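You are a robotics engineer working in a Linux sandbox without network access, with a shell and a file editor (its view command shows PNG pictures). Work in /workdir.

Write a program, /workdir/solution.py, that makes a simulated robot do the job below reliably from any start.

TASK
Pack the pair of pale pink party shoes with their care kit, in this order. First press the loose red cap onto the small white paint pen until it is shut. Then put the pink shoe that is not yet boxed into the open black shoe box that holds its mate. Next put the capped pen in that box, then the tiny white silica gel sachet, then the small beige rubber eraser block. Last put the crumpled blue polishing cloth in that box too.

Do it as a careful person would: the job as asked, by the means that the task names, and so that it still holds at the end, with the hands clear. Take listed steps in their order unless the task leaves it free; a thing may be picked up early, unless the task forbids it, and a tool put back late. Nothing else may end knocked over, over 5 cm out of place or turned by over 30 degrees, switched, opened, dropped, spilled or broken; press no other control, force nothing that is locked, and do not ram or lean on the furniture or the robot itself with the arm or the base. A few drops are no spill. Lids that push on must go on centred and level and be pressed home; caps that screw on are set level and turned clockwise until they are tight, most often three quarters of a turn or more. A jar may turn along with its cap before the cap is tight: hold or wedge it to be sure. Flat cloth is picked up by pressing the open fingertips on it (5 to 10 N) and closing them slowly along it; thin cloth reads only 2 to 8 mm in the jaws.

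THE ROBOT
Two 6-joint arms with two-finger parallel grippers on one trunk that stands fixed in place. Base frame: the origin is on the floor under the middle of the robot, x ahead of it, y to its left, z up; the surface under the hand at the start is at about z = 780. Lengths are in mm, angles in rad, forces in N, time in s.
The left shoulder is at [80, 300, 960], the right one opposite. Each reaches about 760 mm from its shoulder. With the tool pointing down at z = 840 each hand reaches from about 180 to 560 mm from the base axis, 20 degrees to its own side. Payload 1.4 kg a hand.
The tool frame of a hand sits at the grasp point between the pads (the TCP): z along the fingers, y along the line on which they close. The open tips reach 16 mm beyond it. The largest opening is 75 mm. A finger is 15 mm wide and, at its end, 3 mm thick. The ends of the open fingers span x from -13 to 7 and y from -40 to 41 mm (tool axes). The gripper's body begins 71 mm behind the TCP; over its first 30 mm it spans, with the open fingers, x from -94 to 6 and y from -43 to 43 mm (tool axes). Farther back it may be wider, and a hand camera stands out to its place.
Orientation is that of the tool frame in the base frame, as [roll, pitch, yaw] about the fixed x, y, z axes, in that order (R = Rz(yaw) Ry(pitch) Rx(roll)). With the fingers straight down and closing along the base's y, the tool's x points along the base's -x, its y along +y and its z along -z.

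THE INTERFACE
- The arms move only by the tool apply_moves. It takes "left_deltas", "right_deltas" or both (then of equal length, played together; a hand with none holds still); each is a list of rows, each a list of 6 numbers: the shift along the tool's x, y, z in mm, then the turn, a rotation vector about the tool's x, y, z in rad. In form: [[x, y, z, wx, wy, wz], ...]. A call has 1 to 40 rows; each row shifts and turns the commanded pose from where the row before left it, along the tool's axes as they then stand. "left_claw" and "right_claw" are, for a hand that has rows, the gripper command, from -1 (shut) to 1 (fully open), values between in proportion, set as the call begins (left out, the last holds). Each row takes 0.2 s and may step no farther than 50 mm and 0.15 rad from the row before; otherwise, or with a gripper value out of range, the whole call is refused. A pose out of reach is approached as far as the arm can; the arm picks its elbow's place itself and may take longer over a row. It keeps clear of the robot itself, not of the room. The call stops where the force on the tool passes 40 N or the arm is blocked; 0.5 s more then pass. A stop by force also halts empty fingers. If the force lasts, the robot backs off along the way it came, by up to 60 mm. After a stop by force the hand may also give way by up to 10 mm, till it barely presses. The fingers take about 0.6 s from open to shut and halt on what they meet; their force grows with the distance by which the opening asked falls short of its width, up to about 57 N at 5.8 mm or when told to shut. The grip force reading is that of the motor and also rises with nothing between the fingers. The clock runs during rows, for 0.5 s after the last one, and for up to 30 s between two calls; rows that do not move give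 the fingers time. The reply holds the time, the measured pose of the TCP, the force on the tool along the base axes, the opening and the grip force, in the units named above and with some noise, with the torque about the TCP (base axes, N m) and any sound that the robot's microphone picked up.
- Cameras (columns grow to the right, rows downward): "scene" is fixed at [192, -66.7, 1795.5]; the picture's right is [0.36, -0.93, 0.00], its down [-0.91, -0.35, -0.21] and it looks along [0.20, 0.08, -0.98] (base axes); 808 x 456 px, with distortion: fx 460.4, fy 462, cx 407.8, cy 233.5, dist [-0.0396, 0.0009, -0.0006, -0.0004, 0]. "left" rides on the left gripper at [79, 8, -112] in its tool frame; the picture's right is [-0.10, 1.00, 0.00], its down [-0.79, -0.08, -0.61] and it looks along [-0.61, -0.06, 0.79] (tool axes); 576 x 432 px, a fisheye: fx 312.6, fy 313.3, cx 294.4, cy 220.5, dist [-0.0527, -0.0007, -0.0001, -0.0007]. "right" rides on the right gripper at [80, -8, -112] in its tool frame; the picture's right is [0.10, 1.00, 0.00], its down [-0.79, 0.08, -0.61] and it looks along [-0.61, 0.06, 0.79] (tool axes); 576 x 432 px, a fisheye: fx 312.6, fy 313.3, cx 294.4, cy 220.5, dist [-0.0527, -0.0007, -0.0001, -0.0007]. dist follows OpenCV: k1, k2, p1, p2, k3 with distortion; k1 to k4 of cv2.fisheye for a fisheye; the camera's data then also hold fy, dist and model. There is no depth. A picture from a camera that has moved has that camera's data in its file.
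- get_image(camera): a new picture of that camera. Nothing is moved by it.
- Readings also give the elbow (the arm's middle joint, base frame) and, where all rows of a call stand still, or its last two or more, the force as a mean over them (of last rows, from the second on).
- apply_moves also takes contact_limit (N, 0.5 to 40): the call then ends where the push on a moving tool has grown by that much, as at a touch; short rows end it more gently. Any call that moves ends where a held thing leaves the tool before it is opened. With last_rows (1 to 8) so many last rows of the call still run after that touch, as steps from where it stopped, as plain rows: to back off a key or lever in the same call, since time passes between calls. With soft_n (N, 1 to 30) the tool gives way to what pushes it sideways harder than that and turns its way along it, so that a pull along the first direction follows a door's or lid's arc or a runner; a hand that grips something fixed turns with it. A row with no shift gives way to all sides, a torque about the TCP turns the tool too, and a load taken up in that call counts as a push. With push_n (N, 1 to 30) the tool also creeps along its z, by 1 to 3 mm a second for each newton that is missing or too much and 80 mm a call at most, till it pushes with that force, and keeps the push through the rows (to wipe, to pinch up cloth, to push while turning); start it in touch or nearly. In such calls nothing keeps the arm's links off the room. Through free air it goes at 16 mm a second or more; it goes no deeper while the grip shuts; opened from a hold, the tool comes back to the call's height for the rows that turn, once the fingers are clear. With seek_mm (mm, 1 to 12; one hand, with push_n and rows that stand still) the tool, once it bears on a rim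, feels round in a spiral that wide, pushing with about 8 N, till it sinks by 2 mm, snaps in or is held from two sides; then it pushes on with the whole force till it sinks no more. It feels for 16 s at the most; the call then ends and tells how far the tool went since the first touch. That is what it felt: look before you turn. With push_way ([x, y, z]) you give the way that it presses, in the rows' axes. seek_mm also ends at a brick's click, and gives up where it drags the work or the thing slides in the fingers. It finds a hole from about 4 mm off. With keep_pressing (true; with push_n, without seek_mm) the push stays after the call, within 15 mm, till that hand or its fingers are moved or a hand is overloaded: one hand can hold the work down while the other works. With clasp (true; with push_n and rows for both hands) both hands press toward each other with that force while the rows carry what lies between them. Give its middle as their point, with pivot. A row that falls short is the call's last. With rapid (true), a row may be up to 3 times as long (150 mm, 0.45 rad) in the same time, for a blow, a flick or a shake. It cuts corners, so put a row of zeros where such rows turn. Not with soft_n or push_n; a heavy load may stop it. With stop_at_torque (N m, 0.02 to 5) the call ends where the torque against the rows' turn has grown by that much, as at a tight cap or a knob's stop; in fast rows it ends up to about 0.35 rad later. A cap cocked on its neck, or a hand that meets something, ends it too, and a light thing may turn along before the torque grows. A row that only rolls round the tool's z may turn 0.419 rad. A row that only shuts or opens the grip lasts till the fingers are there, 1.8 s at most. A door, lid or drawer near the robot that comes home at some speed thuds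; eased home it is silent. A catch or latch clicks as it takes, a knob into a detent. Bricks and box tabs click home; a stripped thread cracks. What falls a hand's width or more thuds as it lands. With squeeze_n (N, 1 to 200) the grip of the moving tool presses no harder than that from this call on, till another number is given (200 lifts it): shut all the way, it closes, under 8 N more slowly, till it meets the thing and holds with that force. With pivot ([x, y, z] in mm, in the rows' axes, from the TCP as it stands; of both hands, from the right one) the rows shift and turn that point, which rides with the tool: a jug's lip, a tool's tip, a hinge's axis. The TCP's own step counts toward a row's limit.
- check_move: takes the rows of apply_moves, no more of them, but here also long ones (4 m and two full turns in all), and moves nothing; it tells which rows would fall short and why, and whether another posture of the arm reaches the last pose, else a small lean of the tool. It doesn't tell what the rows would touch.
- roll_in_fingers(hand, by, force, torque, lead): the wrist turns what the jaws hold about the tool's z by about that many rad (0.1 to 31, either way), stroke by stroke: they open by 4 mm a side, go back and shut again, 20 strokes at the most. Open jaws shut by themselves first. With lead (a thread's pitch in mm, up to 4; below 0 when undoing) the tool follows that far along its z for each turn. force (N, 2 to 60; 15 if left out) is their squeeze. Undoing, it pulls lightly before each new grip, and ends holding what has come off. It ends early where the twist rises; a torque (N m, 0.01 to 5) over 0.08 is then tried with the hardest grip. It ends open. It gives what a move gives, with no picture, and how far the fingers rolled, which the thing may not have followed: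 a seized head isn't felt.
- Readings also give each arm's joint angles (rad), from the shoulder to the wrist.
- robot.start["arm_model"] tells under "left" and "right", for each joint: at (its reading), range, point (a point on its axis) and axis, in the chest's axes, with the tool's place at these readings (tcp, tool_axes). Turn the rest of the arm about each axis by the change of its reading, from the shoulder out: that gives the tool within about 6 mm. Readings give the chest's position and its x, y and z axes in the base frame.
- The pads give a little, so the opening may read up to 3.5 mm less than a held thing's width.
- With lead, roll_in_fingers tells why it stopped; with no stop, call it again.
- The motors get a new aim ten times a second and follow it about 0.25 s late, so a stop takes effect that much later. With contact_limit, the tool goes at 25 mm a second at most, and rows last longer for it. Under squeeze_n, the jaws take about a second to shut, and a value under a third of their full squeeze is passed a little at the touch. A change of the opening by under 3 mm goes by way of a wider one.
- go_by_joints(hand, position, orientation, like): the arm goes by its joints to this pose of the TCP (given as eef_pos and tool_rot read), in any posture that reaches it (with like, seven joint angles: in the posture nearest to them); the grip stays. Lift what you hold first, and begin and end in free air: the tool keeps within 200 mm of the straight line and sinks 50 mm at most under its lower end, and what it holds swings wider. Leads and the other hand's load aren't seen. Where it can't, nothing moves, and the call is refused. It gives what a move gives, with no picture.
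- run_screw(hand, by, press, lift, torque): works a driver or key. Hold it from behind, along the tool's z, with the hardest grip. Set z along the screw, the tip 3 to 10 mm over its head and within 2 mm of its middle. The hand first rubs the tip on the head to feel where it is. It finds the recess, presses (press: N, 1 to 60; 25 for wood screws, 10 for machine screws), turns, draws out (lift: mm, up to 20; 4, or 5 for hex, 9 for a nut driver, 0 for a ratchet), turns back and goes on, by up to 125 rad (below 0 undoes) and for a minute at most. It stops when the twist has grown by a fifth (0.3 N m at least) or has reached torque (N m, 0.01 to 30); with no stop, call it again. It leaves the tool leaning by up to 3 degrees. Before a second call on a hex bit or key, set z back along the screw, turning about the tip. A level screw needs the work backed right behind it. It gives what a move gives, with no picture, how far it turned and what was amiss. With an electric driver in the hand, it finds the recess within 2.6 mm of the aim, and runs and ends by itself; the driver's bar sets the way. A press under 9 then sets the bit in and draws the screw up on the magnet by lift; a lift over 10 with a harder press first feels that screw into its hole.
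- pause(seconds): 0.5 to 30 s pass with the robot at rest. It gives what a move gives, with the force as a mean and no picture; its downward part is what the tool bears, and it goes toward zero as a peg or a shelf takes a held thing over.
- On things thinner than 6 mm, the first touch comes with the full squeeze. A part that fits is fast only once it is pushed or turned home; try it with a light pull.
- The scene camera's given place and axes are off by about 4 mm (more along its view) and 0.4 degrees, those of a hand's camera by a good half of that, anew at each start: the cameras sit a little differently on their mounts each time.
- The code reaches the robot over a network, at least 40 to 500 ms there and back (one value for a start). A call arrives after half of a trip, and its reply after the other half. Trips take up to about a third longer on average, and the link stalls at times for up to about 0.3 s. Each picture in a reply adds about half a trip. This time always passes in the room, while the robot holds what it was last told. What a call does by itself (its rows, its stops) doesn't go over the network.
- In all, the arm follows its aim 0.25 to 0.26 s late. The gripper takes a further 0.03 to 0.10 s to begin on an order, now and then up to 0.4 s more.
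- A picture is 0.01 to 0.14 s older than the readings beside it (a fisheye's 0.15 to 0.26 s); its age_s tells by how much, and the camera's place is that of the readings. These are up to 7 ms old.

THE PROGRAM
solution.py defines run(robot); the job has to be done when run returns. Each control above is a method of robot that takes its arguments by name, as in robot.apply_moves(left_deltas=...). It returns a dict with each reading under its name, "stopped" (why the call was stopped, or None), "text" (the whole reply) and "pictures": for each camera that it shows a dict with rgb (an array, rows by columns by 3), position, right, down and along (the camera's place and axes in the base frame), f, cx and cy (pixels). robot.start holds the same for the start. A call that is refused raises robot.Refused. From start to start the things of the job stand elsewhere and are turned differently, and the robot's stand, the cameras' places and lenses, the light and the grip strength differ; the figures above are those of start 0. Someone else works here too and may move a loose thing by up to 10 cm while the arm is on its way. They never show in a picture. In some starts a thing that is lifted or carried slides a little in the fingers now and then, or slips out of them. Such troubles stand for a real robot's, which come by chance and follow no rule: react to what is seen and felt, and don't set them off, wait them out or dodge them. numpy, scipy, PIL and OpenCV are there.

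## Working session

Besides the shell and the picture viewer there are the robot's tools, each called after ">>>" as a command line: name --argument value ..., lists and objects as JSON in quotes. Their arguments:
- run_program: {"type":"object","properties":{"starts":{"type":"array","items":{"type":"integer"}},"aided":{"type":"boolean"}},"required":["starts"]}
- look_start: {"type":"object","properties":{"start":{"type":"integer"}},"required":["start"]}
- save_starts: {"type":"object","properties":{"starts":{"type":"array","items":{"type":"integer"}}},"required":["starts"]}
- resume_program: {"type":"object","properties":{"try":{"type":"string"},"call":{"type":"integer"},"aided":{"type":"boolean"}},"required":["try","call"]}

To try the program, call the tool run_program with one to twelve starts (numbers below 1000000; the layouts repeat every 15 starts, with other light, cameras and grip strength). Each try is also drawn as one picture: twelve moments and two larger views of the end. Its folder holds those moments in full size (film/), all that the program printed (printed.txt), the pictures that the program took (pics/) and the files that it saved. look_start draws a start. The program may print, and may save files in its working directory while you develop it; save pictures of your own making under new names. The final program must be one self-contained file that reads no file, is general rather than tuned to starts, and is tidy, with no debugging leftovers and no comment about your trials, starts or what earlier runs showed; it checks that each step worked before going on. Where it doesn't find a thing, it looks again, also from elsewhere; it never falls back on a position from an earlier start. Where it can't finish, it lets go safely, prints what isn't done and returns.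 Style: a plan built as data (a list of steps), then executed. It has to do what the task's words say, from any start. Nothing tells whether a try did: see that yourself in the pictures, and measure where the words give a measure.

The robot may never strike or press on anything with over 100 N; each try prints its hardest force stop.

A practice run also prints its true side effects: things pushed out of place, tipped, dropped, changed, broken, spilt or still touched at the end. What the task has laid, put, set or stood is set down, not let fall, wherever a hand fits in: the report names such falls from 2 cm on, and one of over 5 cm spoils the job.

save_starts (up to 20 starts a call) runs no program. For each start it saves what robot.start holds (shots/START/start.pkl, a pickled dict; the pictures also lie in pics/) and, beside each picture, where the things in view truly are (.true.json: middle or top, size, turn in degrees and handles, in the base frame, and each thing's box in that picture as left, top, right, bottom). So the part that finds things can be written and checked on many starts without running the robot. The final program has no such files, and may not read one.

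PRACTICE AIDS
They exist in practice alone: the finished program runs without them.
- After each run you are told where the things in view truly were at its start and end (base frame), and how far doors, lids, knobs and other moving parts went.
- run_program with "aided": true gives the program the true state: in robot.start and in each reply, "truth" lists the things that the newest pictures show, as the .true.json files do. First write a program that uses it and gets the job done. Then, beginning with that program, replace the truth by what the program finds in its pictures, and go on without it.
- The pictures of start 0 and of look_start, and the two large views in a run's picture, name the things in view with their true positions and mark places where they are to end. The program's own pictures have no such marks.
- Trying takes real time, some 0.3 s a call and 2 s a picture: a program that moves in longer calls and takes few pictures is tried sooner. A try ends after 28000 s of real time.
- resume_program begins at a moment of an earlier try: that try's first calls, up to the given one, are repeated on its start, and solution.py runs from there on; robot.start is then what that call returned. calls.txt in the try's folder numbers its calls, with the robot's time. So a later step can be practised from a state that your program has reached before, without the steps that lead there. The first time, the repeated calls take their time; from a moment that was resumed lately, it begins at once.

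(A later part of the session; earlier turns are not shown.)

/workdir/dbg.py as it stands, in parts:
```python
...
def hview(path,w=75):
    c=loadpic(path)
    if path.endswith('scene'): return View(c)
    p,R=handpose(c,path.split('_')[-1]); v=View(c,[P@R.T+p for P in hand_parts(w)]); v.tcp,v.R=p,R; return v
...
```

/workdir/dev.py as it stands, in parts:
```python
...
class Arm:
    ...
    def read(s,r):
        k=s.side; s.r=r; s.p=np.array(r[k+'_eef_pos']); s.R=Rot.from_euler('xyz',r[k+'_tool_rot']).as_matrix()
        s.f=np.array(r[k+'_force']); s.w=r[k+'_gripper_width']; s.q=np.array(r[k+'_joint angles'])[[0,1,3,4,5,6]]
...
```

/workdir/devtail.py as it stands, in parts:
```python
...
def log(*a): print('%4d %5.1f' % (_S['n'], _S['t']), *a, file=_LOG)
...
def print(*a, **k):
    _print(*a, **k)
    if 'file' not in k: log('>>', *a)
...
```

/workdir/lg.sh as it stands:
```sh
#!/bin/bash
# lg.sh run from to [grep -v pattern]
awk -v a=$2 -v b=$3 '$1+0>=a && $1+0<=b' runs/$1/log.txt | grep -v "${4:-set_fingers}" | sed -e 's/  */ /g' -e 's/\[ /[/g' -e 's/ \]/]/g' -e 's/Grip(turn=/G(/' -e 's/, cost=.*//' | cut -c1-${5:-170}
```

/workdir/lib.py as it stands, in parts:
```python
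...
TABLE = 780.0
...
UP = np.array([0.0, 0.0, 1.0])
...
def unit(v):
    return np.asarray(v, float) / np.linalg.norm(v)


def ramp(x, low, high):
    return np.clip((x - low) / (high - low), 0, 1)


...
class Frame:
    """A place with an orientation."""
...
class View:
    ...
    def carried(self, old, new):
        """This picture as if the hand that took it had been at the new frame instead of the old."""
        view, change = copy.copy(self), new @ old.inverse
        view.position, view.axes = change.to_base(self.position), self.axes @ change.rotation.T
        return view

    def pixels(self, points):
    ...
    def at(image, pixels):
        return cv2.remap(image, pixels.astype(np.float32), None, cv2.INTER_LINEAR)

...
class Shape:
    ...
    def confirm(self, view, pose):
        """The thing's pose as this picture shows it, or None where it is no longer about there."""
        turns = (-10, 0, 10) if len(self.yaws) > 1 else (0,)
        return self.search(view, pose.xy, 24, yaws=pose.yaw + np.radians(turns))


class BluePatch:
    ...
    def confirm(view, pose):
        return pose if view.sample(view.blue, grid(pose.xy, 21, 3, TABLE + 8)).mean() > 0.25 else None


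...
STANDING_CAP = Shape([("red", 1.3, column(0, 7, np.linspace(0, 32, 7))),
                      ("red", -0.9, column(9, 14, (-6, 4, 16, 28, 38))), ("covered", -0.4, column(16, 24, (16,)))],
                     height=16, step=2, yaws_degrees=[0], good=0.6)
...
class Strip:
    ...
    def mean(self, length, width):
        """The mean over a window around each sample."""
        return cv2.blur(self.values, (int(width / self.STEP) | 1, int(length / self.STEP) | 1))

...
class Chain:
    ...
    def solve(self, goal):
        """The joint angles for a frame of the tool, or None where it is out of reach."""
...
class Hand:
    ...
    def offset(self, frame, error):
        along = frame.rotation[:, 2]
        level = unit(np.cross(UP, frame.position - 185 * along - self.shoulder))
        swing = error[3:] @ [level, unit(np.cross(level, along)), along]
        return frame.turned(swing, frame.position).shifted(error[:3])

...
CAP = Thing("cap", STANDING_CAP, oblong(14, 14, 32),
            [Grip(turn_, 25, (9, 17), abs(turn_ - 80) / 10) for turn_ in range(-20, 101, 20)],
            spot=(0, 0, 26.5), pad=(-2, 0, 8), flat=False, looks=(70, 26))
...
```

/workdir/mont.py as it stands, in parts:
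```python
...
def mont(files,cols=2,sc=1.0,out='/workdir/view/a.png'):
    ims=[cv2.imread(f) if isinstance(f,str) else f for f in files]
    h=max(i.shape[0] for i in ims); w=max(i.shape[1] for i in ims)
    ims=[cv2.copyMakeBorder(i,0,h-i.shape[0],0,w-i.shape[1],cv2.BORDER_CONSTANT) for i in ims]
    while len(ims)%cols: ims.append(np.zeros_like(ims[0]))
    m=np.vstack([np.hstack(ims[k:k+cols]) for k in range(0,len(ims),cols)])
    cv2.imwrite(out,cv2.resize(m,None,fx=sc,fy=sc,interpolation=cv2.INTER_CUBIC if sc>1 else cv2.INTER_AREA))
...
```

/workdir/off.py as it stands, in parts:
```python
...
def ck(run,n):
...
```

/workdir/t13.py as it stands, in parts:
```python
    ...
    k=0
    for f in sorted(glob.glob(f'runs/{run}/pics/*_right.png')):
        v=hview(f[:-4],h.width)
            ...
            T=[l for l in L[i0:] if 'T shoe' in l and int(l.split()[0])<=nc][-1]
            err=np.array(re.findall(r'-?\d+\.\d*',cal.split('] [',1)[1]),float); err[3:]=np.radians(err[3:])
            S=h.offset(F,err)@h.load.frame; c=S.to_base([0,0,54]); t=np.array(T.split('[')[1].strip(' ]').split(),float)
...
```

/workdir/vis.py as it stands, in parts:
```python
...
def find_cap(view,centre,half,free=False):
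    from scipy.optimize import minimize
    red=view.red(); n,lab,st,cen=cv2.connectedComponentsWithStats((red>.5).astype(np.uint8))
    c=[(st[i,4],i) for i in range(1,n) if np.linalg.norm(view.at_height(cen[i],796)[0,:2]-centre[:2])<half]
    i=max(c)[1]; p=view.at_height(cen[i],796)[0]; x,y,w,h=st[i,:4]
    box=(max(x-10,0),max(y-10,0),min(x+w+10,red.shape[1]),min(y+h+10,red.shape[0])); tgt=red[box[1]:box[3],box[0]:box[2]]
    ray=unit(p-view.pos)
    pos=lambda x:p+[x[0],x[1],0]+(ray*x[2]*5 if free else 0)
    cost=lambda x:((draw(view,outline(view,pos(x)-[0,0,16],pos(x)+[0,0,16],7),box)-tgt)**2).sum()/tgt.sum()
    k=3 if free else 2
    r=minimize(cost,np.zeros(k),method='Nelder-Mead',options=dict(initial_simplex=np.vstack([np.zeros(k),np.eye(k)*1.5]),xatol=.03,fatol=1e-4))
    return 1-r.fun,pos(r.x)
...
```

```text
truly, at the end (base frame, mm): paint pen middle [426.0, -62.0, 814.0], turned 2.0 degrees; right party shoe middle [417.0, -20.0, 840.0], turned -97.0 degrees; open shoe box top [414.0, -56.0, 783.0], turned -92.0 degrees; silica gel sachet middle [521.0, -66.0, 794.0], turned -93.0 degrees; crepe eraser middle [429.0, -11.0, 827.0], turned 112.0 degrees; polishing cloth middle [429.0, -58.0, 833.0], its own corners [[406.0, 6.0, 846.0], [401.0, -109.0, 806.0], [414.0, -65.0, 817.0], [458.0, -64.0, 864.0]], 54% lying open; lid of the front GOLD EU 36 box middle [339.0, 502.0, 938.0], turned -89.0 degrees; shoe box middle [339.0, 502.0, 910.0], turned -89.0 degrees; shoe box lid middle [335.0, 498.0, 850.0], turned -92.0 degrees; shoe box middle [335.0, 498.0, 822.0], turned -92.0 degrees; worn insole middle [398.0, -413.0, 790.0], its own corners [[316.0, -395.0, 793.0], [298.0, -439.0, 790.0], [489.0, -403.0, 791.0], [494.0, -385.0, 786.0]], 100%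 lying open; shoe box lid middle [382.0, -564.0, 850.0], turned -95.0 degrees; shoe brush middle [372.0, -378.0, 796.0], turned 20.0 degrees; shoe box middle [382.0, -564.0, 822.0], turned -95.0 degrees; suede brush middle [464.0, -436.0, 790.0], turned 16.0 degrees; ankle strap middle [341.0, -116.0, 846.0]
truly, parts that move: pink right shoe ankle chain turns from -70 (shut) to 70 (open) degrees: 0 at the start, -69.8 to 14 on the way, 5.2 at the end; pink left shoe ankle chain turns from -70 (shut) to 70 (open) degrees: 0 at the start, 0 to 0.6 on the way, 0.6 at the end; lighter button slides from 0 (shut) to 4 (open) mm: -0 at the start, -0 to -0 on the way, -0 at the end
Done: press the cap onto the pen
Done: put the shoe into the box
Done: put the pen into the box
Done: put the sachet into the box
Done: put the eraser into the box
Done: put the cloth into the box

start 41: the program ran to its end; ended at 454 s after 181 calls; force stops 0; side effects: none; picture: runs/022_start41/film.png
truly, at the start (base frame, mm): paint pen middle [345.0, 138.0, 786.0], turned -88.0 degrees; right party shoe middle [355.0, -232.0, 834.0], turned 89.0 degrees; open shoe box top [411.0, -57.0, 783.0], turned -92.0 degrees; silica gel sachet middle [354.0, 234.0, 781.0], turned 17.0 degrees; crepe eraser middle [397.0, 86.0, 788.0], turned -17.0 degrees; polishing cloth middle [700.0, -207.0, 788.0], its own corners [[702.0, -128.0, 803.0], [617.0, -239.0, 781.0], [664.0, -252.0, 791.0], [763.0, -201.0, 799.0]], 94% lying open; pink right shoe ankle chain middle [399.0, -263.0, 827.0], turned to 0.0 degrees (shut -70.0, open 70.0); short end of the ankle strap middle [455.0, -245.0, 866.0]; ankle strap middle [422.0, -211.0, 841.0]; shoe brush middle [372.0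, -378.0, 796.0], turned 20.0 degrees; foam half insole middle [503.0, -296.0, 784.0], its own corners [[454.0, -263.0, 784.0], [434.0, -300.0, 784.0], [555.0, -331.0, 784.0], [569.0, -293.0, 784.0]], 100% lying open; hollow toe form middle [301.0, -231.0, 801.0], turned 89.0 degrees; worn insole middle [398.0, -413.0, 790.0], its own corners [[316.0, -395.0, 793.0], [298.0, -439.0, 790.0], [489.0, -403.0, 791.0], [494.0, -385.0, 786.0]], 100% lying open; suede brush middle [464.0, -436.0, 790.0], turned 16.0 degrees; pink left shoe ankle chain middle [355.0, -119.0, 831.0], turned to 0.0 degrees (shut -70.0, open 70.0); ankle strap middle [336.0, -109.0, 847.0]
truly, at the end (base frame, mm): paint pen middle [413.0, -37.0, 812.0], turned 156.0 degrees; right party shoe middle [416.0, -34.0, 841.0], turned 90.0 degrees; open shoe box top [412.0, -57.0, 783.0], turned -92.0 degrees; silica gel sachet middle [340.0, 5.0, 807.0], turned 100.0 degrees; crepe eraser middle [408.0, -24.0, 827.0], turned 70.0 degrees; polishing cloth middle [459.0, -46.0, 838.0], its own corners [[427.0, -36.0, 814.0], [429.0, -107.0, 813.0], [452.0, -73.0, 839.0], [472.0, -10.0, 856.0]], 42% lying open; lid of the front GOLD EU 36 box middle [339.0, 502.0, 938.0], turned -89.0 degrees; shoe box middle [339.0, 502.0, 910.0], turned -89.0 degrees; shoe box lid middle [335.0, 498.0, 850.0], turned -92.0 degrees; worn insole middle [398.0, -413.0, 790.0], its own corners [[316.0, -395.0, 793.0], [298.0, -439.0, 790.0], [489.0, -403.0, 791.0], [494.0, -385.0, 786.0]], 100% lying open; shoe box lid middle [382.0, -564.0, 850.0], turned -95.0 degrees; shoe brush middle [372.0, -378.0, 796.0], turned 20.0 degrees; shoe box middle [335.0, 498.0, 822.0], turned -92.0 degrees; shoe box middle [382.0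, -564.0, 822.0], turned -95.0 degrees; suede brush middle [464.0, -436.0, 790.0], turned 16.0 degrees; foam half insole middle [503.0, -296.0, 784.0], its own corners [[454.0, -263.0, 784.0], [434.0, -300.0, 784.0], [555.0, -331.0, 784.0], [569.0, -293.0, 784.0]], 100% lying open
truly, parts that move: pink right shoe ankle chain turns from -70 (shut) to 70 (open) degrees: 0 at the start, -70 to 23.1 on the way, 23.1 at the end; pink left shoe ankle chain turns from -70 (shut) to 70 (open) degrees: 0 at the start, -4.2 to 0.3 on the way, -0.1 at the end
Done: press the cap onto the pen
Done: put the shoe into the box
Done: put the pen into the box
Done: put the sachet into the box
Done: put the eraser into the box
Done: put the cloth into the box

start 42: the program ran to its end; ended at 369 s after 182 calls; force stops 0; side effects: none; picture: runs/022_start42/film.png
truly, at the start (base frame, mm): paint pen middle [345.0, 138.0, 786.0], turned -88.0 degrees; right party shoe middle [365.0, -221.0, 834.0], turned -103.0 degrees; open shoe box top [411.0, -57.0, 783.0], turned -92.0 degrees; silica gel sachet middle [476.0, 290.0, 781.0], turned 101.0 degrees; crepe eraser middle [518.0, 121.0, 788.0], turned 138.0 degrees; polishing cloth middle [700.0, -207.0, 788.0], its own corners [[702.0, -128.0, 803.0], [617.0, -239.0, 781.0], [664.0, -252.0, 791.0], [763.0, -201.0, 799.0]], 94% lying open; shoe brush middle [372.0, -378.0, 796.0], turned 20.0 degrees; hollow toe form middle [417.0, -233.0, 801.0], turned -103.0 degrees; ankle strap middle [295.0, -227.0, 841.0]; foam half insole middle [503.0, -296.0, 784.0], its own corners [[454.0, -263.0, 784.0], [434.0, -300.0, 784.0], [555.0, -331.0, 784.0], [569.0, -293.0, 784.0]], 100% lying open;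 pink right shoe ankle chain middle [328.0, -181.0, 827.0], turned to 0.0 degrees (shut -70.0, open 70.0); worn insole middle [398.0, -413.0, 790.0], its own corners [[316.0, -395.0, 793.0], [298.0, -439.0, 790.0], [489.0, -403.0, 791.0], [494.0, -385.0, 786.0]], 100% lying open; short end of the ankle strap middle [270.0, -186.0, 866.0]; suede brush middle [464.0, -436.0, 790.0], turned 16.0 degrees; pink left shoe ankle chain middle [355.0, -119.0, 831.0], turned to 0.0 degrees (shut -70.0, open 70.0); ankle strap middle [336.0, -109.0, 847.0]
truly, at the end (base frame, mm): paint pen middle [534.0, -64.0, 795.0], turned -153.0 degrees; right party shoe middle [413.0, -17.0, 839.0], turned -93.0 degrees; open shoe box top [411.0, -57.0, 783.0], turned -92.0 degrees; silica gel sachet middle [424.0, -16.0, 799.0], turned 29.0 degrees; crepe eraser middle [418.0, -37.0, 825.0], turned 179.0 degrees; polishing cloth middle [511.0, -71.0, 805.0], its own corners [[505.0, -17.0, 831.0], [439.0, -56.0, 789.0], [481.0, -78.0, 799.0], [548.0, -80.0, 829.0]], 56% lying open; lid of the front GOLD EU 36 box middle [339.0, 502.0, 938.0], turned -89.0 degrees; shoe box middle [339.0, 502.0, 910.0], turned -89.0 degrees; shoe box lid middle [335.0, 498.0, 850.0], turned -92.0 degrees; shoe box middle [335.0, 498.0, 822.0], turned -92.0 degrees; worn insole middle [398.0, -413.0, 790.0], its own corners [[316.0, -395.0, 793.0], [298.0, -439.0, 790.0], [489.0, -403.0, 791.0], [494.0, -385.0, 786.0]], 100% lying open; shoe box lid middle [382.0, -564.0, 850.0], turned -95.0 degrees; shoe brush middle [372.0, -378.0, 796.0], turned 20.0 degrees; shoe box middle [382.0, -564.0, 822.0], turned -95.0 degrees; suede brush middle [464.0, -436.0, 790.0], turned 16.0 degrees; ankle strap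 middle [334.0, -116.0, 847.0]
truly, parts that move: pink right shoe ankle chain turns from -70 (shut) to 70 (open) degrees: 0 at the start, -70 to 0 on the way, -2.1 at the end; pink left shoe ankle chain turns from -70 (shut) to 70 (open) degrees: 0 at the start, 0 to 5.2 on the way, 4.4 at the end
Done: press the cap onto the pen
Done: put the shoe into the box
Done: put the pen into the box
Done: put the sachet into the box
Done: put the eraser into the box
Done: put the cloth into the box

start 43: the program ran to its end; ended at 433 s after 184 calls; force stops 0; side effects: none; picture: runs/022_start43/film.png
truly, at the start (base frame, mm): paint pen middle [345.0, 138.0, 786.0], turned -88.0 degrees; right party shoe middle [351.0, -222.0, 834.0], turned -92.0 degrees; open shoe box top [411.0, -57.0, 783.0], turned -92.0 degrees; silica gel sachet middle [344.0, 271.0, 781.0], turned -95.0 degrees; crepe eraser middle [464.0, 98.0, 788.0], turned -57.0 degrees; polishing cloth middle [700.0, -207.0, 788.0], its own corners [[702.0, -128.0, 803.0], [617.0, -239.0, 781.0], [664.0, -252.0, 791.0], [763.0, -201.0, 799.0]], 94% lying open; shoe brush middle [372.0, -378.0, 796.0], turned 20.0 degrees; hollow toe form middle [404.0, -224.0, 801.0], turned -92.0 degrees; ankle strap middle [282.0, -241.0, 841.0]; foam half insole middle [503.0, -296.0, 784.0], its own corners [[454.0, -263.0, 784.0], [434.0, -300.0, 784.0], [555.0, -331.0, 784.0], [569.0, -293.0, 784.0]], 100% lying open; worn insole middle [398.0, -413.0, 790.0], its own corners [[316.0, -395.0, 793.0], [298.0, -439.0, 790.0], [489.0, -403.0, 791.0], [494.0, -385.0, 786.0]], 100% lying open; pink right shoe ankle chain middle [307.0, -189.0, 827.0], turned to 0.0 degrees (shut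 -70.0, open 70.0); short end of the ankle strap middle [250.0, -205.0, 865.0]; suede brush middle [464.0, -436.0, 790.0], turned 16.0 degrees; pink left shoe ankle chain middle [355.0, -119.0, 831.0], turned to 0.0 degrees (shut -70.0, open 70.0); ankle strap middle [336.0, -109.0, 847.0]
truly, at the end (base frame, mm): paint pen middle [413.0, -29.0, 811.0], turned 8.0 degrees; right party shoe middle [411.0, -13.0, 839.0], turned -93.0 degrees; open shoe box top [411.0, -54.0, 783.0], turned -92.0 degrees; silica gel sachet middle [516.0, -65.0, 789.0], turned -59.0 degrees; crepe eraser middle [509.0, -37.0, 812.0], turned -53.0 degrees; polishing cloth middle [430.0, -36.0, 825.0], its own corners [[371.0, -32.0, 833.0], [401.0, -100.0, 801.0], [428.0, -64.0, 811.0], [451.0, 21.0, 842.0]], 68% lying open; lid of the front GOLD EU 36 box middle [339.0, 502.0, 938.0], turned -89.0 degrees; shoe box middle [339.0, 502.0, 910.0], turned -89.0 degrees; shoe box lid middle [335.0, 498.0, 850.0], turned -92.0 degrees; shoe box middle [335.0, 498.0, 822.0], turned -92.0 degrees; worn insole middle [398.0, -413.0, 790.0], its own corners [[316.0, -395.0, 793.0], [298.0, -439.0, 790.0], [489.0, -403.0, 791.0], [494.0, -385.0, 786.0]], 100% lying open; shoe box lid middle [382.0, -564.0, 850.0], turned -95.0 degrees; shoe brush middle [372.0, -378.0, 796.0], turned 20.0 degrees; shoe box middle [382.0, -564.0, 822.0], turned -95.0 degrees; suede brush middle [464.0, -436.0, 790.0], turned 16.0 degrees; foam half insole middle [503.0, -296.0, 784.0], its own corners [[454.0, -263.0, 784.0], [434.0, -300.0, 784.0], [555.0, -331.0, 784.0], [569.0, -293.0, 784.0]], 100% lying open
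truly, parts that move: pink right shoe ankle chain turns from -70 (shut) to 70 (open) degrees: 0 at the start, -70 to 4.2 on the way, -1.3 at the end; pink left shoe ankle chain turns from -70 (shut) to 70 (open) degrees: 0 at the start, 0 to 0.8 on the way, 0.8 at the end
Done: press the cap onto the pen
Done: put the shoe into the box
Done: put the pen into the box
Done: put the sachet into the box
Done: put the eraser into the box
Done: put the cloth into the box

start 44: the program ran to its end; ended at 377 s after 183 calls; force stops 0; side effects: none; picture: runs/022_start44/film.png
truly, at the start (base frame, mm): paint pen middle [345.0, 138.0, 786.0], turned -88.0 degrees; right party shoe middle [365.0, -221.0, 834.0], turned -103.0 degrees; open shoe box top [411.0, -57.0, 783.0], turned -92.0 degrees; silica gel sachet middle [517.0, 333.0, 781.0], turned 97.0 degrees; crepe eraser middle [443.0, 103.0, 788.0], turned -49.0 degrees; polishing cloth middle [700.0, -207.0, 788.0], its own corners [[702.0, -128.0, 803.0], [617.0, -239.0, 781.0], [664.0, -252.0, 791.0], [763.0, -201.0, 799.0]], 94% lying open; shoe brush middle [372.0, -378.0, 796.0], turned 20.0 degrees; hollow toe form middle [417.0, -233.0, 801.0], turned -103.0 degrees; ankle strap middle [295.0, -227.0, 841.0]; foam half insole middle [503.0, -296.0, 784.0], its own corners [[454.0, -263.0, 784.0], [434.0, -300.0, 784.0], [555.0, -331.0, 784.0], [569.0, -293.0, 784.0]], 100% lying open; pink right shoe ankle chain middle [328.0, -181.0, 827.0], turned to 0.0 degrees (shut -70.0, open 70.0); worn insole middle [398.0, -413.0, 790.0], its own corners [[316.0, -395.0, 793.0], [298.0, -439.0, 790.0], [489.0, -403.0, 791.0], [494.0, -385.0, 786.0]], 100% lying open; short end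 of the ankle strap middle [270.0, -186.0, 866.0]; suede brush middle [464.0, -436.0, 790.0], turned 16.0 degrees; pink left shoe ankle chain middle [355.0, -119.0, 831.0], turned to 0.0 degrees (shut -70.0, open 70.0); ankle strap middle [336.0, -109.0, 847.0]
truly, at the end (base frame, mm): paint pen middle [416.0, -38.0, 812.0], turned 169.0 degrees; right party shoe middle [414.0, -20.0, 840.0], turned -97.0 degrees; open shoe box top [411.0, -57.0, 783.0], turned -92.0 degrees; silica gel sachet middle [520.0, -73.0, 789.0], turned 105.0 degrees; crepe eraser middle [512.0, -72.0, 805.0], turned 17.0 degrees; polishing cloth middle [425.0, -36.0, 826.0], its own corners [[376.0, -24.0, 824.0], [389.0, -101.0, 810.0], [414.0, -65.0, 820.0], [464.0, 9.0, 837.0]], 66% lying open; lid of the front GOLD EU 36 box middle [339.0, 502.0, 938.0], turned -89.0 degrees; shoe box middle [339.0, 502.0, 910.0], turned -89.0 degrees; shoe box lid middle [335.0, 498.0, 850.0], turned -92.0 degrees; shoe box middle [335.0, 498.0, 822.0], turned -92.0 degrees; worn insole middle [398.0, -413.0, 790.0], its own corners [[316.0, -395.0, 793.0], [298.0, -439.0, 790.0], [489.0, -403.0, 791.0], [494.0, -385.0, 786.0]], 100% lying open; shoe brush middle [372.0, -378.0, 796.0], turned 20.0 degrees; shoe box lid middle [382.0, -564.0, 850.0], turned -95.0 degrees; shoe box middle [382.0, -564.0, 822.0], turned -95.0 degrees; suede brush middle [464.0, -436.0, 790.0], turned 16.0 degrees; foam half insole middle [503.0, -296.0, 784.0], its own corners [[454.0, -263.0, 784.0], [434.0, -300.0, 784.0], [555.0, -331.0, 784.0], [569.0, -293.0, 784.0]], 100% lying open
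truly, parts that move: pink right shoe ankle chain turns from -70 (shut) to 70 (open) degrees: 0 at the start, -70 to 2.8 on the way, -5.2 at the end; pink left shoe ankle chain turns from -70 (shut) to 70 (open) degrees: 0 at the start, 0 to 2.2 on the way, 2.1 at the end
Done: press the cap onto the pen
Done: put the shoe into the box
Done: put the pen into the box
Done: put the sachet into the box
Done: put the eraser into the box
Done: put the cloth into the box

start 47: the program ran to its end; ended at 364 s after 178 calls; force stops 0; side effects: none; picture: runs/022_start47/film.png
truly, at the start (base frame, mm): paint pen middle [395.0, 138.0, 786.0], turned -88.0 degrees; right party shoe middle [415.0, -221.0, 834.0], turned -103.0 degrees; open shoe box top [461.0, -57.0, 783.0], turned -92.0 degrees; silica gel sachet middle [571.0, 245.0, 781.0], turned 101.0 degrees; crepe eraser middle [559.0, 140.0, 788.0], turned 178.0 degrees; polishing cloth middle [750.0, -207.0, 788.0], its own corners [[752.0, -128.0, 803.0], [667.0, -239.0, 781.0], [714.0, -252.0, 791.0], [813.0, -201.0, 799.0]], 94% lying open; ankle strap middle [345.0, -227.0, 841.0]; shoe brush middle [422.0, -378.0, 796.0], turned 20.0 degrees; hollow toe form middle [467.0, -233.0, 801.0], turned -103.0 degrees; pink right shoe ankle chain middle [378.0, -181.0, 827.0], turned to 0.0 degrees (shut -70.0, open 70.0); short end of the ankle strap middle [320.0, -186.0, 866.0]; worn insole middle [448.0, -413.0, 790.0], its own corners [[366.0, -395.0, 793.0], [348.0, -439.0, 790.0], [539.0, -403.0, 791.0], [544.0, -385.0, 786.0]], 100% lying open; foam half insole middle [553.0, -296.0, 784.0], its own corners [[504.0, -263.0, 784.0], [484.0, -300.0, 784.0], [605.0, -331.0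, 784.0], [619.0, -293.0, 784.0]], 100% lying open; pink left shoe ankle chain middle [405.0, -119.0, 831.0], turned to 0.0 degrees (shut -70.0, open 70.0); ankle strap middle [386.0, -109.0, 847.0]; pen cap middle [360.0, 121.0, 796.0], turned -90.0 degrees
truly, at the end (base frame, mm): paint pen middle [463.0, -59.0, 809.0], turned -2.0 degrees; right party shoe middle [466.0, -15.0, 839.0], turned -92.0 degrees; open shoe box top [462.0, -55.0, 783.0], turned -92.0 degrees; silica gel sachet middle [484.0, -2.0, 806.0], turned 35.0 degrees; crepe eraser middle [473.0, -10.0, 827.0], turned 155.0 degrees; polishing cloth middle [495.0, -56.0, 824.0], its own corners [[439.0, -40.0, 824.0], [444.0, -69.0, 829.0], [490.0, -74.0, 826.0], [516.0, -44.0, 819.0]], 35% lying open; lid of the front GOLD EU 36 box middle [389.0, 502.0, 938.0], turned -89.0 degrees; shoe box middle [389.0, 502.0, 910.0], turned -89.0 degrees; shoe box lid middle [385.0, 498.0, 850.0], turned -92.0 degrees; shoe box middle [385.0, 498.0, 822.0], turned -92.0 degrees; worn insole middle [448.0, -413.0, 790.0], its own corners [[366.0, -395.0, 793.0], [348.0, -439.0, 790.0], [539.0, -403.0, 791.0], [544.0, -385.0, 786.0]], 100% lying open; shoe box lid middle [432.0, -564.0, 850.0], turned -95.0 degrees; shoe brush middle [422.0, -378.0, 796.0], turned 20.0 degrees; shoe box middle [432.0, -564.0, 822.0], turned -95.0 degrees; suede brush middle [514.0, -436.0, 790.0], turned 16.0 degrees; ankle strap middle [391.0, -109.0, 847.0]
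truly, parts that move: pink right shoe ankle chain turns from -70 (shut) to 70 (open) degrees: 0 at the start, -70 to 17 on the way, 1.2 at the end; pink left shoe ankle chain turns from -70 (shut) to 70 (open) degrees: 0 at the start, 0 to 0.8 on the way, 0.8 at the end
Done: press the cap onto the pen
Done: put the shoe into the box
Done: put the pen into the box
Done: put the sachet into the box
Done: put the eraser into the box
Done: put the cloth into the box
```

```bash
cd /workdir; ./lg.sh 022_start39 0 40 xxx | cut -c1-140 | grep -v "T \(mate\|shoe\|box\|sachet\|eraser\|cloth\)" | head -36; ls runs/022_start39/pics | grep png | tr '\n' ' '
```

```text
 0 0.0 T pen [345 188 786 -88 90] 
 0 0.0 T cap [310 171 796 -90 0] 
 1 1.4 set_fingers l [399.4 299.5 885.3] lag [0. -0.2 0.] [0.1 -0. 0.] w 74.9
 2 2.8 set_fingers r [398.8 -302. 884.4] lag [0.1 -0.2 0.] [0. 0. -0.1] w 74.9
 3 4.7 move r [396.4 -302. 939.6] lag [-2.3 -0.2 -5.4] [0. 1.1 -0.1] w 74.9
 4 7.1 travel r [282. -400.3 1011.1] lag [2. -0.3 1.1] [-0.1 -0.1 0.2] w 74.9
 5 8.7 move l [396.7 299.8 937.8] lag [-2.7 0.1 -7.2] [0.1 0.9 -0.1] w 74.9
 6 11.3 travel l [282.8 400.8 1008.6] lag [2.8 0.8 -1.4] [0.3 -0.3 -0.2] w 74.9
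 7 11.3 survey (413 -5 -2d s1.10) ['(-3 -37 -6d s0.00)'] {'pen': '(352 191 -178d s0.78)', 'cap': '(316 174 0d s1.09)', 'shoe': '(348 -151 17
 7 11.3 choose_grip cap right G(100, lean=25, width=(9, 17)
 8 17.6 travel r [351.6 -168.5 956.2] lag [-1.8 -0.2 1.2] [0.3 0.3 0.1] w 74.9
 9 17.6 calibrate r True [353. -173. 955.5] [1.4 -4.5 -0.7] [2.9 0. -2.5]
 10 23.5 travel r [318.8 166.6 877.8] lag [2.1 -2.8 -5.1] [-0.8 0.1 -0.3] w 74.9
 11 26.0 place r [315.9 168.3 882.4] lag [-0.8 -1.1 -0.5] [-0.4 -0.1 -0.2] w 74.9
 12 26.0 confirm (316 174 0d s1.09) -> (297 195 0d s0.89)
 13 29.0 place r [296.9 187. 835.4] lag [-1. -2.7 -3.5] [-0.5 0.1 0.] w 74.9
 14 29.0 confirm (297 195 0d s0.89) -> (299 194 0d s0.85)
 15 31.9 T pen [345 186 786 92 90] 
 15 31.9 place r [302.6 192.3 820.1] lag [2.7 3.1 7.2] [1. -0.9 0.1] w 41.0
 16 34.2 T pen [339 186 786 93 90] 
 16 34.2 T cap [320 152 788 -161 88] 
 16 34.2 set_fingers r [301.8 192.4 820.1] lag [1.9 3.2 7.2] [0.8 -0.9 0.2] w 7.9
 17 35.2 T cap [324 162 786 -159 90] 
 17 35.2 set_fingers r [302.6 191.9 820.] lag [2.7 2.7 7.1] [0.9 -0.9 0.1] w 0.0
 17 35.2 >> press the cap onto the pen: the cap is not in the fingers, which read 0.0 mm
 18 36.7 set_fingers l [281.6 400.2 1008.3] lag [1.6 0.2 -1.7] [0.3 -0.2 -0.1] w 74.9
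 19 38.1 set_fingers r [302.3 191.4 819.7] lag [2.4 2.2 6.8] [0.8 -0.6 0.1] w 12.0
 20 40.7 move r [298.1 180.5 946.2] lag [1.7 -1.5 1.2] [0.3 -0.2 0.3] w 12.0
 21 46.4 travel r [282.8 -400.4 1008.6] lag [2.8 -0.4 -1.4] [0.2 0. 0.2] w 12.0
 22 47.4 move l [281.3 400.2 1008.3] lag [1.3 0.2 -1.7] [0.3 -0.1 -0.1] w 74.9
 23 47.4 survey (413 -5 -2d s1.11) ['(-1 -36 -6d s0.00)'] {'pen': '(346 190 -177d s0.77)', 'cap': '(330 154 0d s0.89)', 'shoe': '(347 -150 1
 23 47.4 choose_grip cap right G(40, lean=25, width=(9, 17)
 24 56.0 travel r [325.7 150.6 888.3] lag [-0.6 -0.3 5.4] [0.3 -0.1 0.3] w 74.9
 25 58.5 place r [325.3 150.3 885.5] lag [-1. -0.6 2.6] [0.1 0. 0.1] w 74.9
 26 58.5 confirm (330 154 0d s0.89) -> None
 26 58.5 >> press the cap onto the pen: the cap is not where it was seen
000_left.png 000_right.png 000_scene.png 008_scene.png 011_right.png 015_right.png 018_right.png 030_scene.png 034_right.png 042_scene.png 046_right.png 054_scene.png 058_right.png 066_scene.png 070_right.png 
```

```bash
cd /workdir && cat > t16.py <<'E'
import glob,re
from off import *; from dbg import hview,show
from scipy.optimize import minimize
a=np.linspace(0,2*np.pi,40,endpoint=False)
def ring(r,z): return np.c_[r*np.cos(a),r*np.sin(a),np.full(40,z)]
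CYL=np.vstack([ring(6.9,0),ring(6.9,31),ring(6,32)])
def edge_score(v,red,p):
    uv=v.pixels(CYL+p); hull=cv2.convexHull(uv.astype(np.float32))[:,0]
    d=np.r_[0,np.cumsum(np.linalg.norm(np.roll(hull,-1,0)-hull,axis=1))]; t=np.linspace(0,d[-1],80,endpoint=False); H=np.vstack([hull,hull[:1]])
    P=np.c_[np.interp(t,d,H[:,0]),np.interp(t,d,H[:,1])]; T=np.roll(P,-1,0)-np.roll(P,1,0); N=T[:,::-1]*[1,-1]/np.linalg.norm(T,axis=1)[:,None]
    if ((P-P.mean(0))*N).sum()<0: N=-N
    return (v.at(red,(P-1.5*N)[None])-v.at(red,(P+1.5*N)[None])).mean()
def redmap(v): return ramp(v.redder,0.05,0.75)*ramp(v.rgb[...,0]-v.rgb[...,1],5,20)
def fit(v,pose):
    red=cv2.GaussianBlur(redmap(v),(0,0),.8); c=np.array([pose.x,pose.y,TABLE+16]); ray=c-v.position; best=[]
    for s in np.arange(.8,1.15,.03):
        r=minimize(lambda p:-edge_score(v,red,p),v.position+ray*s-16*UP,method='Nelder-Mead',options=dict(xatol=.1,fatol=1e-4,initial_simplex=v.position+ray*s-16*UP+np.vstack([np.zeros(3),1.5*np.eye(3)])))
        best.append((r.fun,tuple(r.x)))
    return np.array(min(best)[1]),-min(best)[0]
ims=[]
for f in sorted(glob.glob('runs/02[012]_*/log.txt')):
    run=f.split('/')[1]; L=open(f).read().split('\n')
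    cal=[l for l in L if 'calibrate r True' in l][0]; err=np.array(re.findall(r'-?\d+\.\d*',cal.split('] [',1)[1]),float); err[3:]=np.radians(err[3:])
    job=ck(run,7); h=job.right; pose=job.places[CAP]; vs=[]; ps=[]; out=''
    for p in sorted(glob.glob(f'runs/{run}/pics/*_right.png'))[1:6]:
        v=hview(p[:-4]); F=Frame(v.tcp,v.R)
        if v.tcp[2]>915 or len(vs)==2: continue
        v=v.carried(F,h.offset(F,err)); pose=STANDING_CAP.confirm(v,pose)
        if pose is None: break
        x,s=fit(v,pose); vs.append(v); ps.append(x); out+=' | flat (%.0f %.0f) 3d (%.0f %.0f dz %.1f) s%.2f'%(pose.x,pose.y,x[0],x[1],x[2]-TABLE,s)
    if len(vs)<2: print(run,'-'); continue
    A=[np.eye(3)-np.outer(*[unit(x+16*UP-v.position)]*2) for v,x in zip(vs,ps)]
    t=np.linalg.solve(sum(A),sum(m@v.position for m,v in zip(A,vs)))
    print(run[9:],out,'| tri dz %.1f'%(t[2]-16-TABLE))
E
python3 t16.py
```

```text
10  | flat (302 148) 3d (303 143 dz 6.0) s0.74 | flat (302 148) 3d (303 141 dz 7.2) s0.71 | tri dz 4.2
11  | flat (318 129) 3d (317 131 dz -2.8) s0.69 | flat (318 128) 3d (318 129 dz -0.5) s0.72 | tri dz -3.0
12  | flat (307 134) 3d (308 130 dz 5.6) s0.72 | flat (308 132) 3d (308 129 dz 7.6) s0.70 | tri dz 9.4
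13  | flat (299 135) 3d (301 127 dz 10.2) s0.71 | flat (299 135) 3d (301 125 dz 11.8) s0.70 | tri dz 9.1
14  | flat (306 120) 3d (307 118 dz 3.5) s0.71 | flat (306 122) 3d (306 118 dz 4.6) s0.74 | tri dz 7.2
15  | flat (312 186) 3d (312 182 dz 4.9) s0.71 | flat (310 186) 3d (311 180 dz 5.5) s0.70 | tri dz 2.6
16  | flat (310 131) 3d (311 127 dz 5.0) s0.70 | flat (309 131) 3d (310 125 dz 6.8) s0.69 | tri dz 6.4
17  | flat (371 140) 3d (372 136 dz 5.2) s0.71 | flat (370 140) 3d (371 135 dz 5.3) s0.72 | tri dz 2.2
18  | flat (312 114) 3d (312 112 dz 3.0) s0.73 | flat (312 116) 3d (313 112 dz 3.3) s0.74 | tri dz 3.7
21  | flat (310 127) 3d (311 121 dz 8.0) s0.69 | flat (308 126) 3d (309 118 dz 9.0) s0.68 | tri dz 3.5
8  | flat (320 115) 3d (320 116 dz -0.9) s0.68 | flat (319 116) 3d (319 116 dz -0.3) s0.70 | tri dz 1.9
9  | flat (299 195) 3d (302 185 dz 11.2) s0.75 | flat (299 196) 3d (301 184 dz 11.9) s0.73 | tri dz 11.0
22  | flat (311 138) 3d (312 136 dz 3.5) s0.72 | flat (313 135) 3d (313 134 dz 5.2) s0.72 | tri dz 4.1
23  | flat (318 124) 3d (317 126 dz -2.4) s0.68 | flat (317 124) 3d (317 124 dz -0.0) s0.71 | tri dz 1.1
24  | flat (292 200) 3d (294 191 dz 10.2) s0.69 | flat (294 199) 3d (296 188 dz 11.6) s0.68 | tri dz 9.6
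25  | flat (310 142) 3d (311 136 dz 7.4) s0.70 | flat (308 143) 3d (310 136 dz 8.5) s0.69 | tri dz 11.0
26  | flat (314 125) 3d (314 127 dz -1.4) s0.71 | flat (314 126) 3d (314 125 dz 0.1) s0.73 | tri dz -1.9
27  | flat (291 146) 3d (293 141 dz 5.6) s0.73 | flat (292 146) 3d (293 140 dz 6.9) s0.71 | tri dz 5.3
28  | flat (306 145) 3d (306 146 dz -0.1) s0.72 | flat (305 144) 3d (305 142 dz 2.4) s0.72 | tri dz -7.5
29  | flat (309 126) 3d (310 123 dz 4.3) s0.73 | flat (309 125) 3d (310 122 dz 5.9) s0.73 | tri dz 5.8
30  | flat (310 182) 3d (311 176 dz 6.8) s0.68 | flat (309 183) 3d (310 176 dz 8.3) s0.66 | tri dz 13.0
31  | flat (321 132) 3d (320 133 dz -0.5) s0.69 | flat (320 133) 3d (320 132 dz 1.2) s0.69 | tri dz 2.3
32  | flat (353 128) 3d (354 124 dz 6.1) s0.75 | flat (353 128) 3d (354 123 dz 5.4) s0.72 | tri dz -0.1Traceback (most recent call last):
  File "/workdir/t16.py", line 28, in <module>
    v=v.carried(F,h.offset(F,err)); pose=STANDING_CAP.confirm(v,pose)
                                         ~~~~~~~~~~~~~~~~~~~~^^^^^^^^
  File "/workdir/lib.py", line 323, in confirm
    return self.search(view, pose.xy, 24, yaws=pose.yaw + np.radians(turns))
                             ^^^^^^^
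AttributeError: 'NoneType' object has no attribute 'xy'
```

```bash
cd /workdir && grep -m3 -E " survey |choose_grip" runs/022_start33/log.txt | cut -c1-200; grep -c "'cap': None" runs/02[012]_*/log.txt | grep -v ":0"; python3 - <<'E'
from dbg import *
ims=[]
for n in ('034','046','058','070'):
    v=hview(f'runs/022_start39/pics/{n}_right'); im=cv2.imread(f'runs/022_start39/pics/{n}_right.png')
    r=cv2.blur(v.red,(15,15)); r[:, :200]=0; r[:,400:]=0; r[260:]=0; y,x=np.unravel_index(r.argmax(),r.shape); y=max(y,50)
    ims.append(cv2.resize(im[y-50:y+50,x-50:x+50],None,fx=3.5,fy=3.5,interpolation=cv2.INTER_CUBIC))
mont(ims,4)
E
```

```text
   7  11.4 survey (410 -61 -2d s1.12) ['(-3 -38 -6d s0.00)'] {'pen': '(348 135 -178d s0.78)', 'cap': '(312 118 0d s1.08)', 'shoe': '(338 -245 178d s0.69)', 'sachet': '(574 176 38d s0.80)', 'eraser': '
   7  11.4 choose_grip cap right Grip(turn=100, lean=25, width=(9, 17), cost=2.0, back=0.0, play=24.0)
  19  42.7 choose_grip pen left Grip(turn=180, lean=0, width=(8, 15), cost=0.0, back=0.0, play=24)
runs/021_start27/log.txt:4
runs/021_start36/log.txt:1
```

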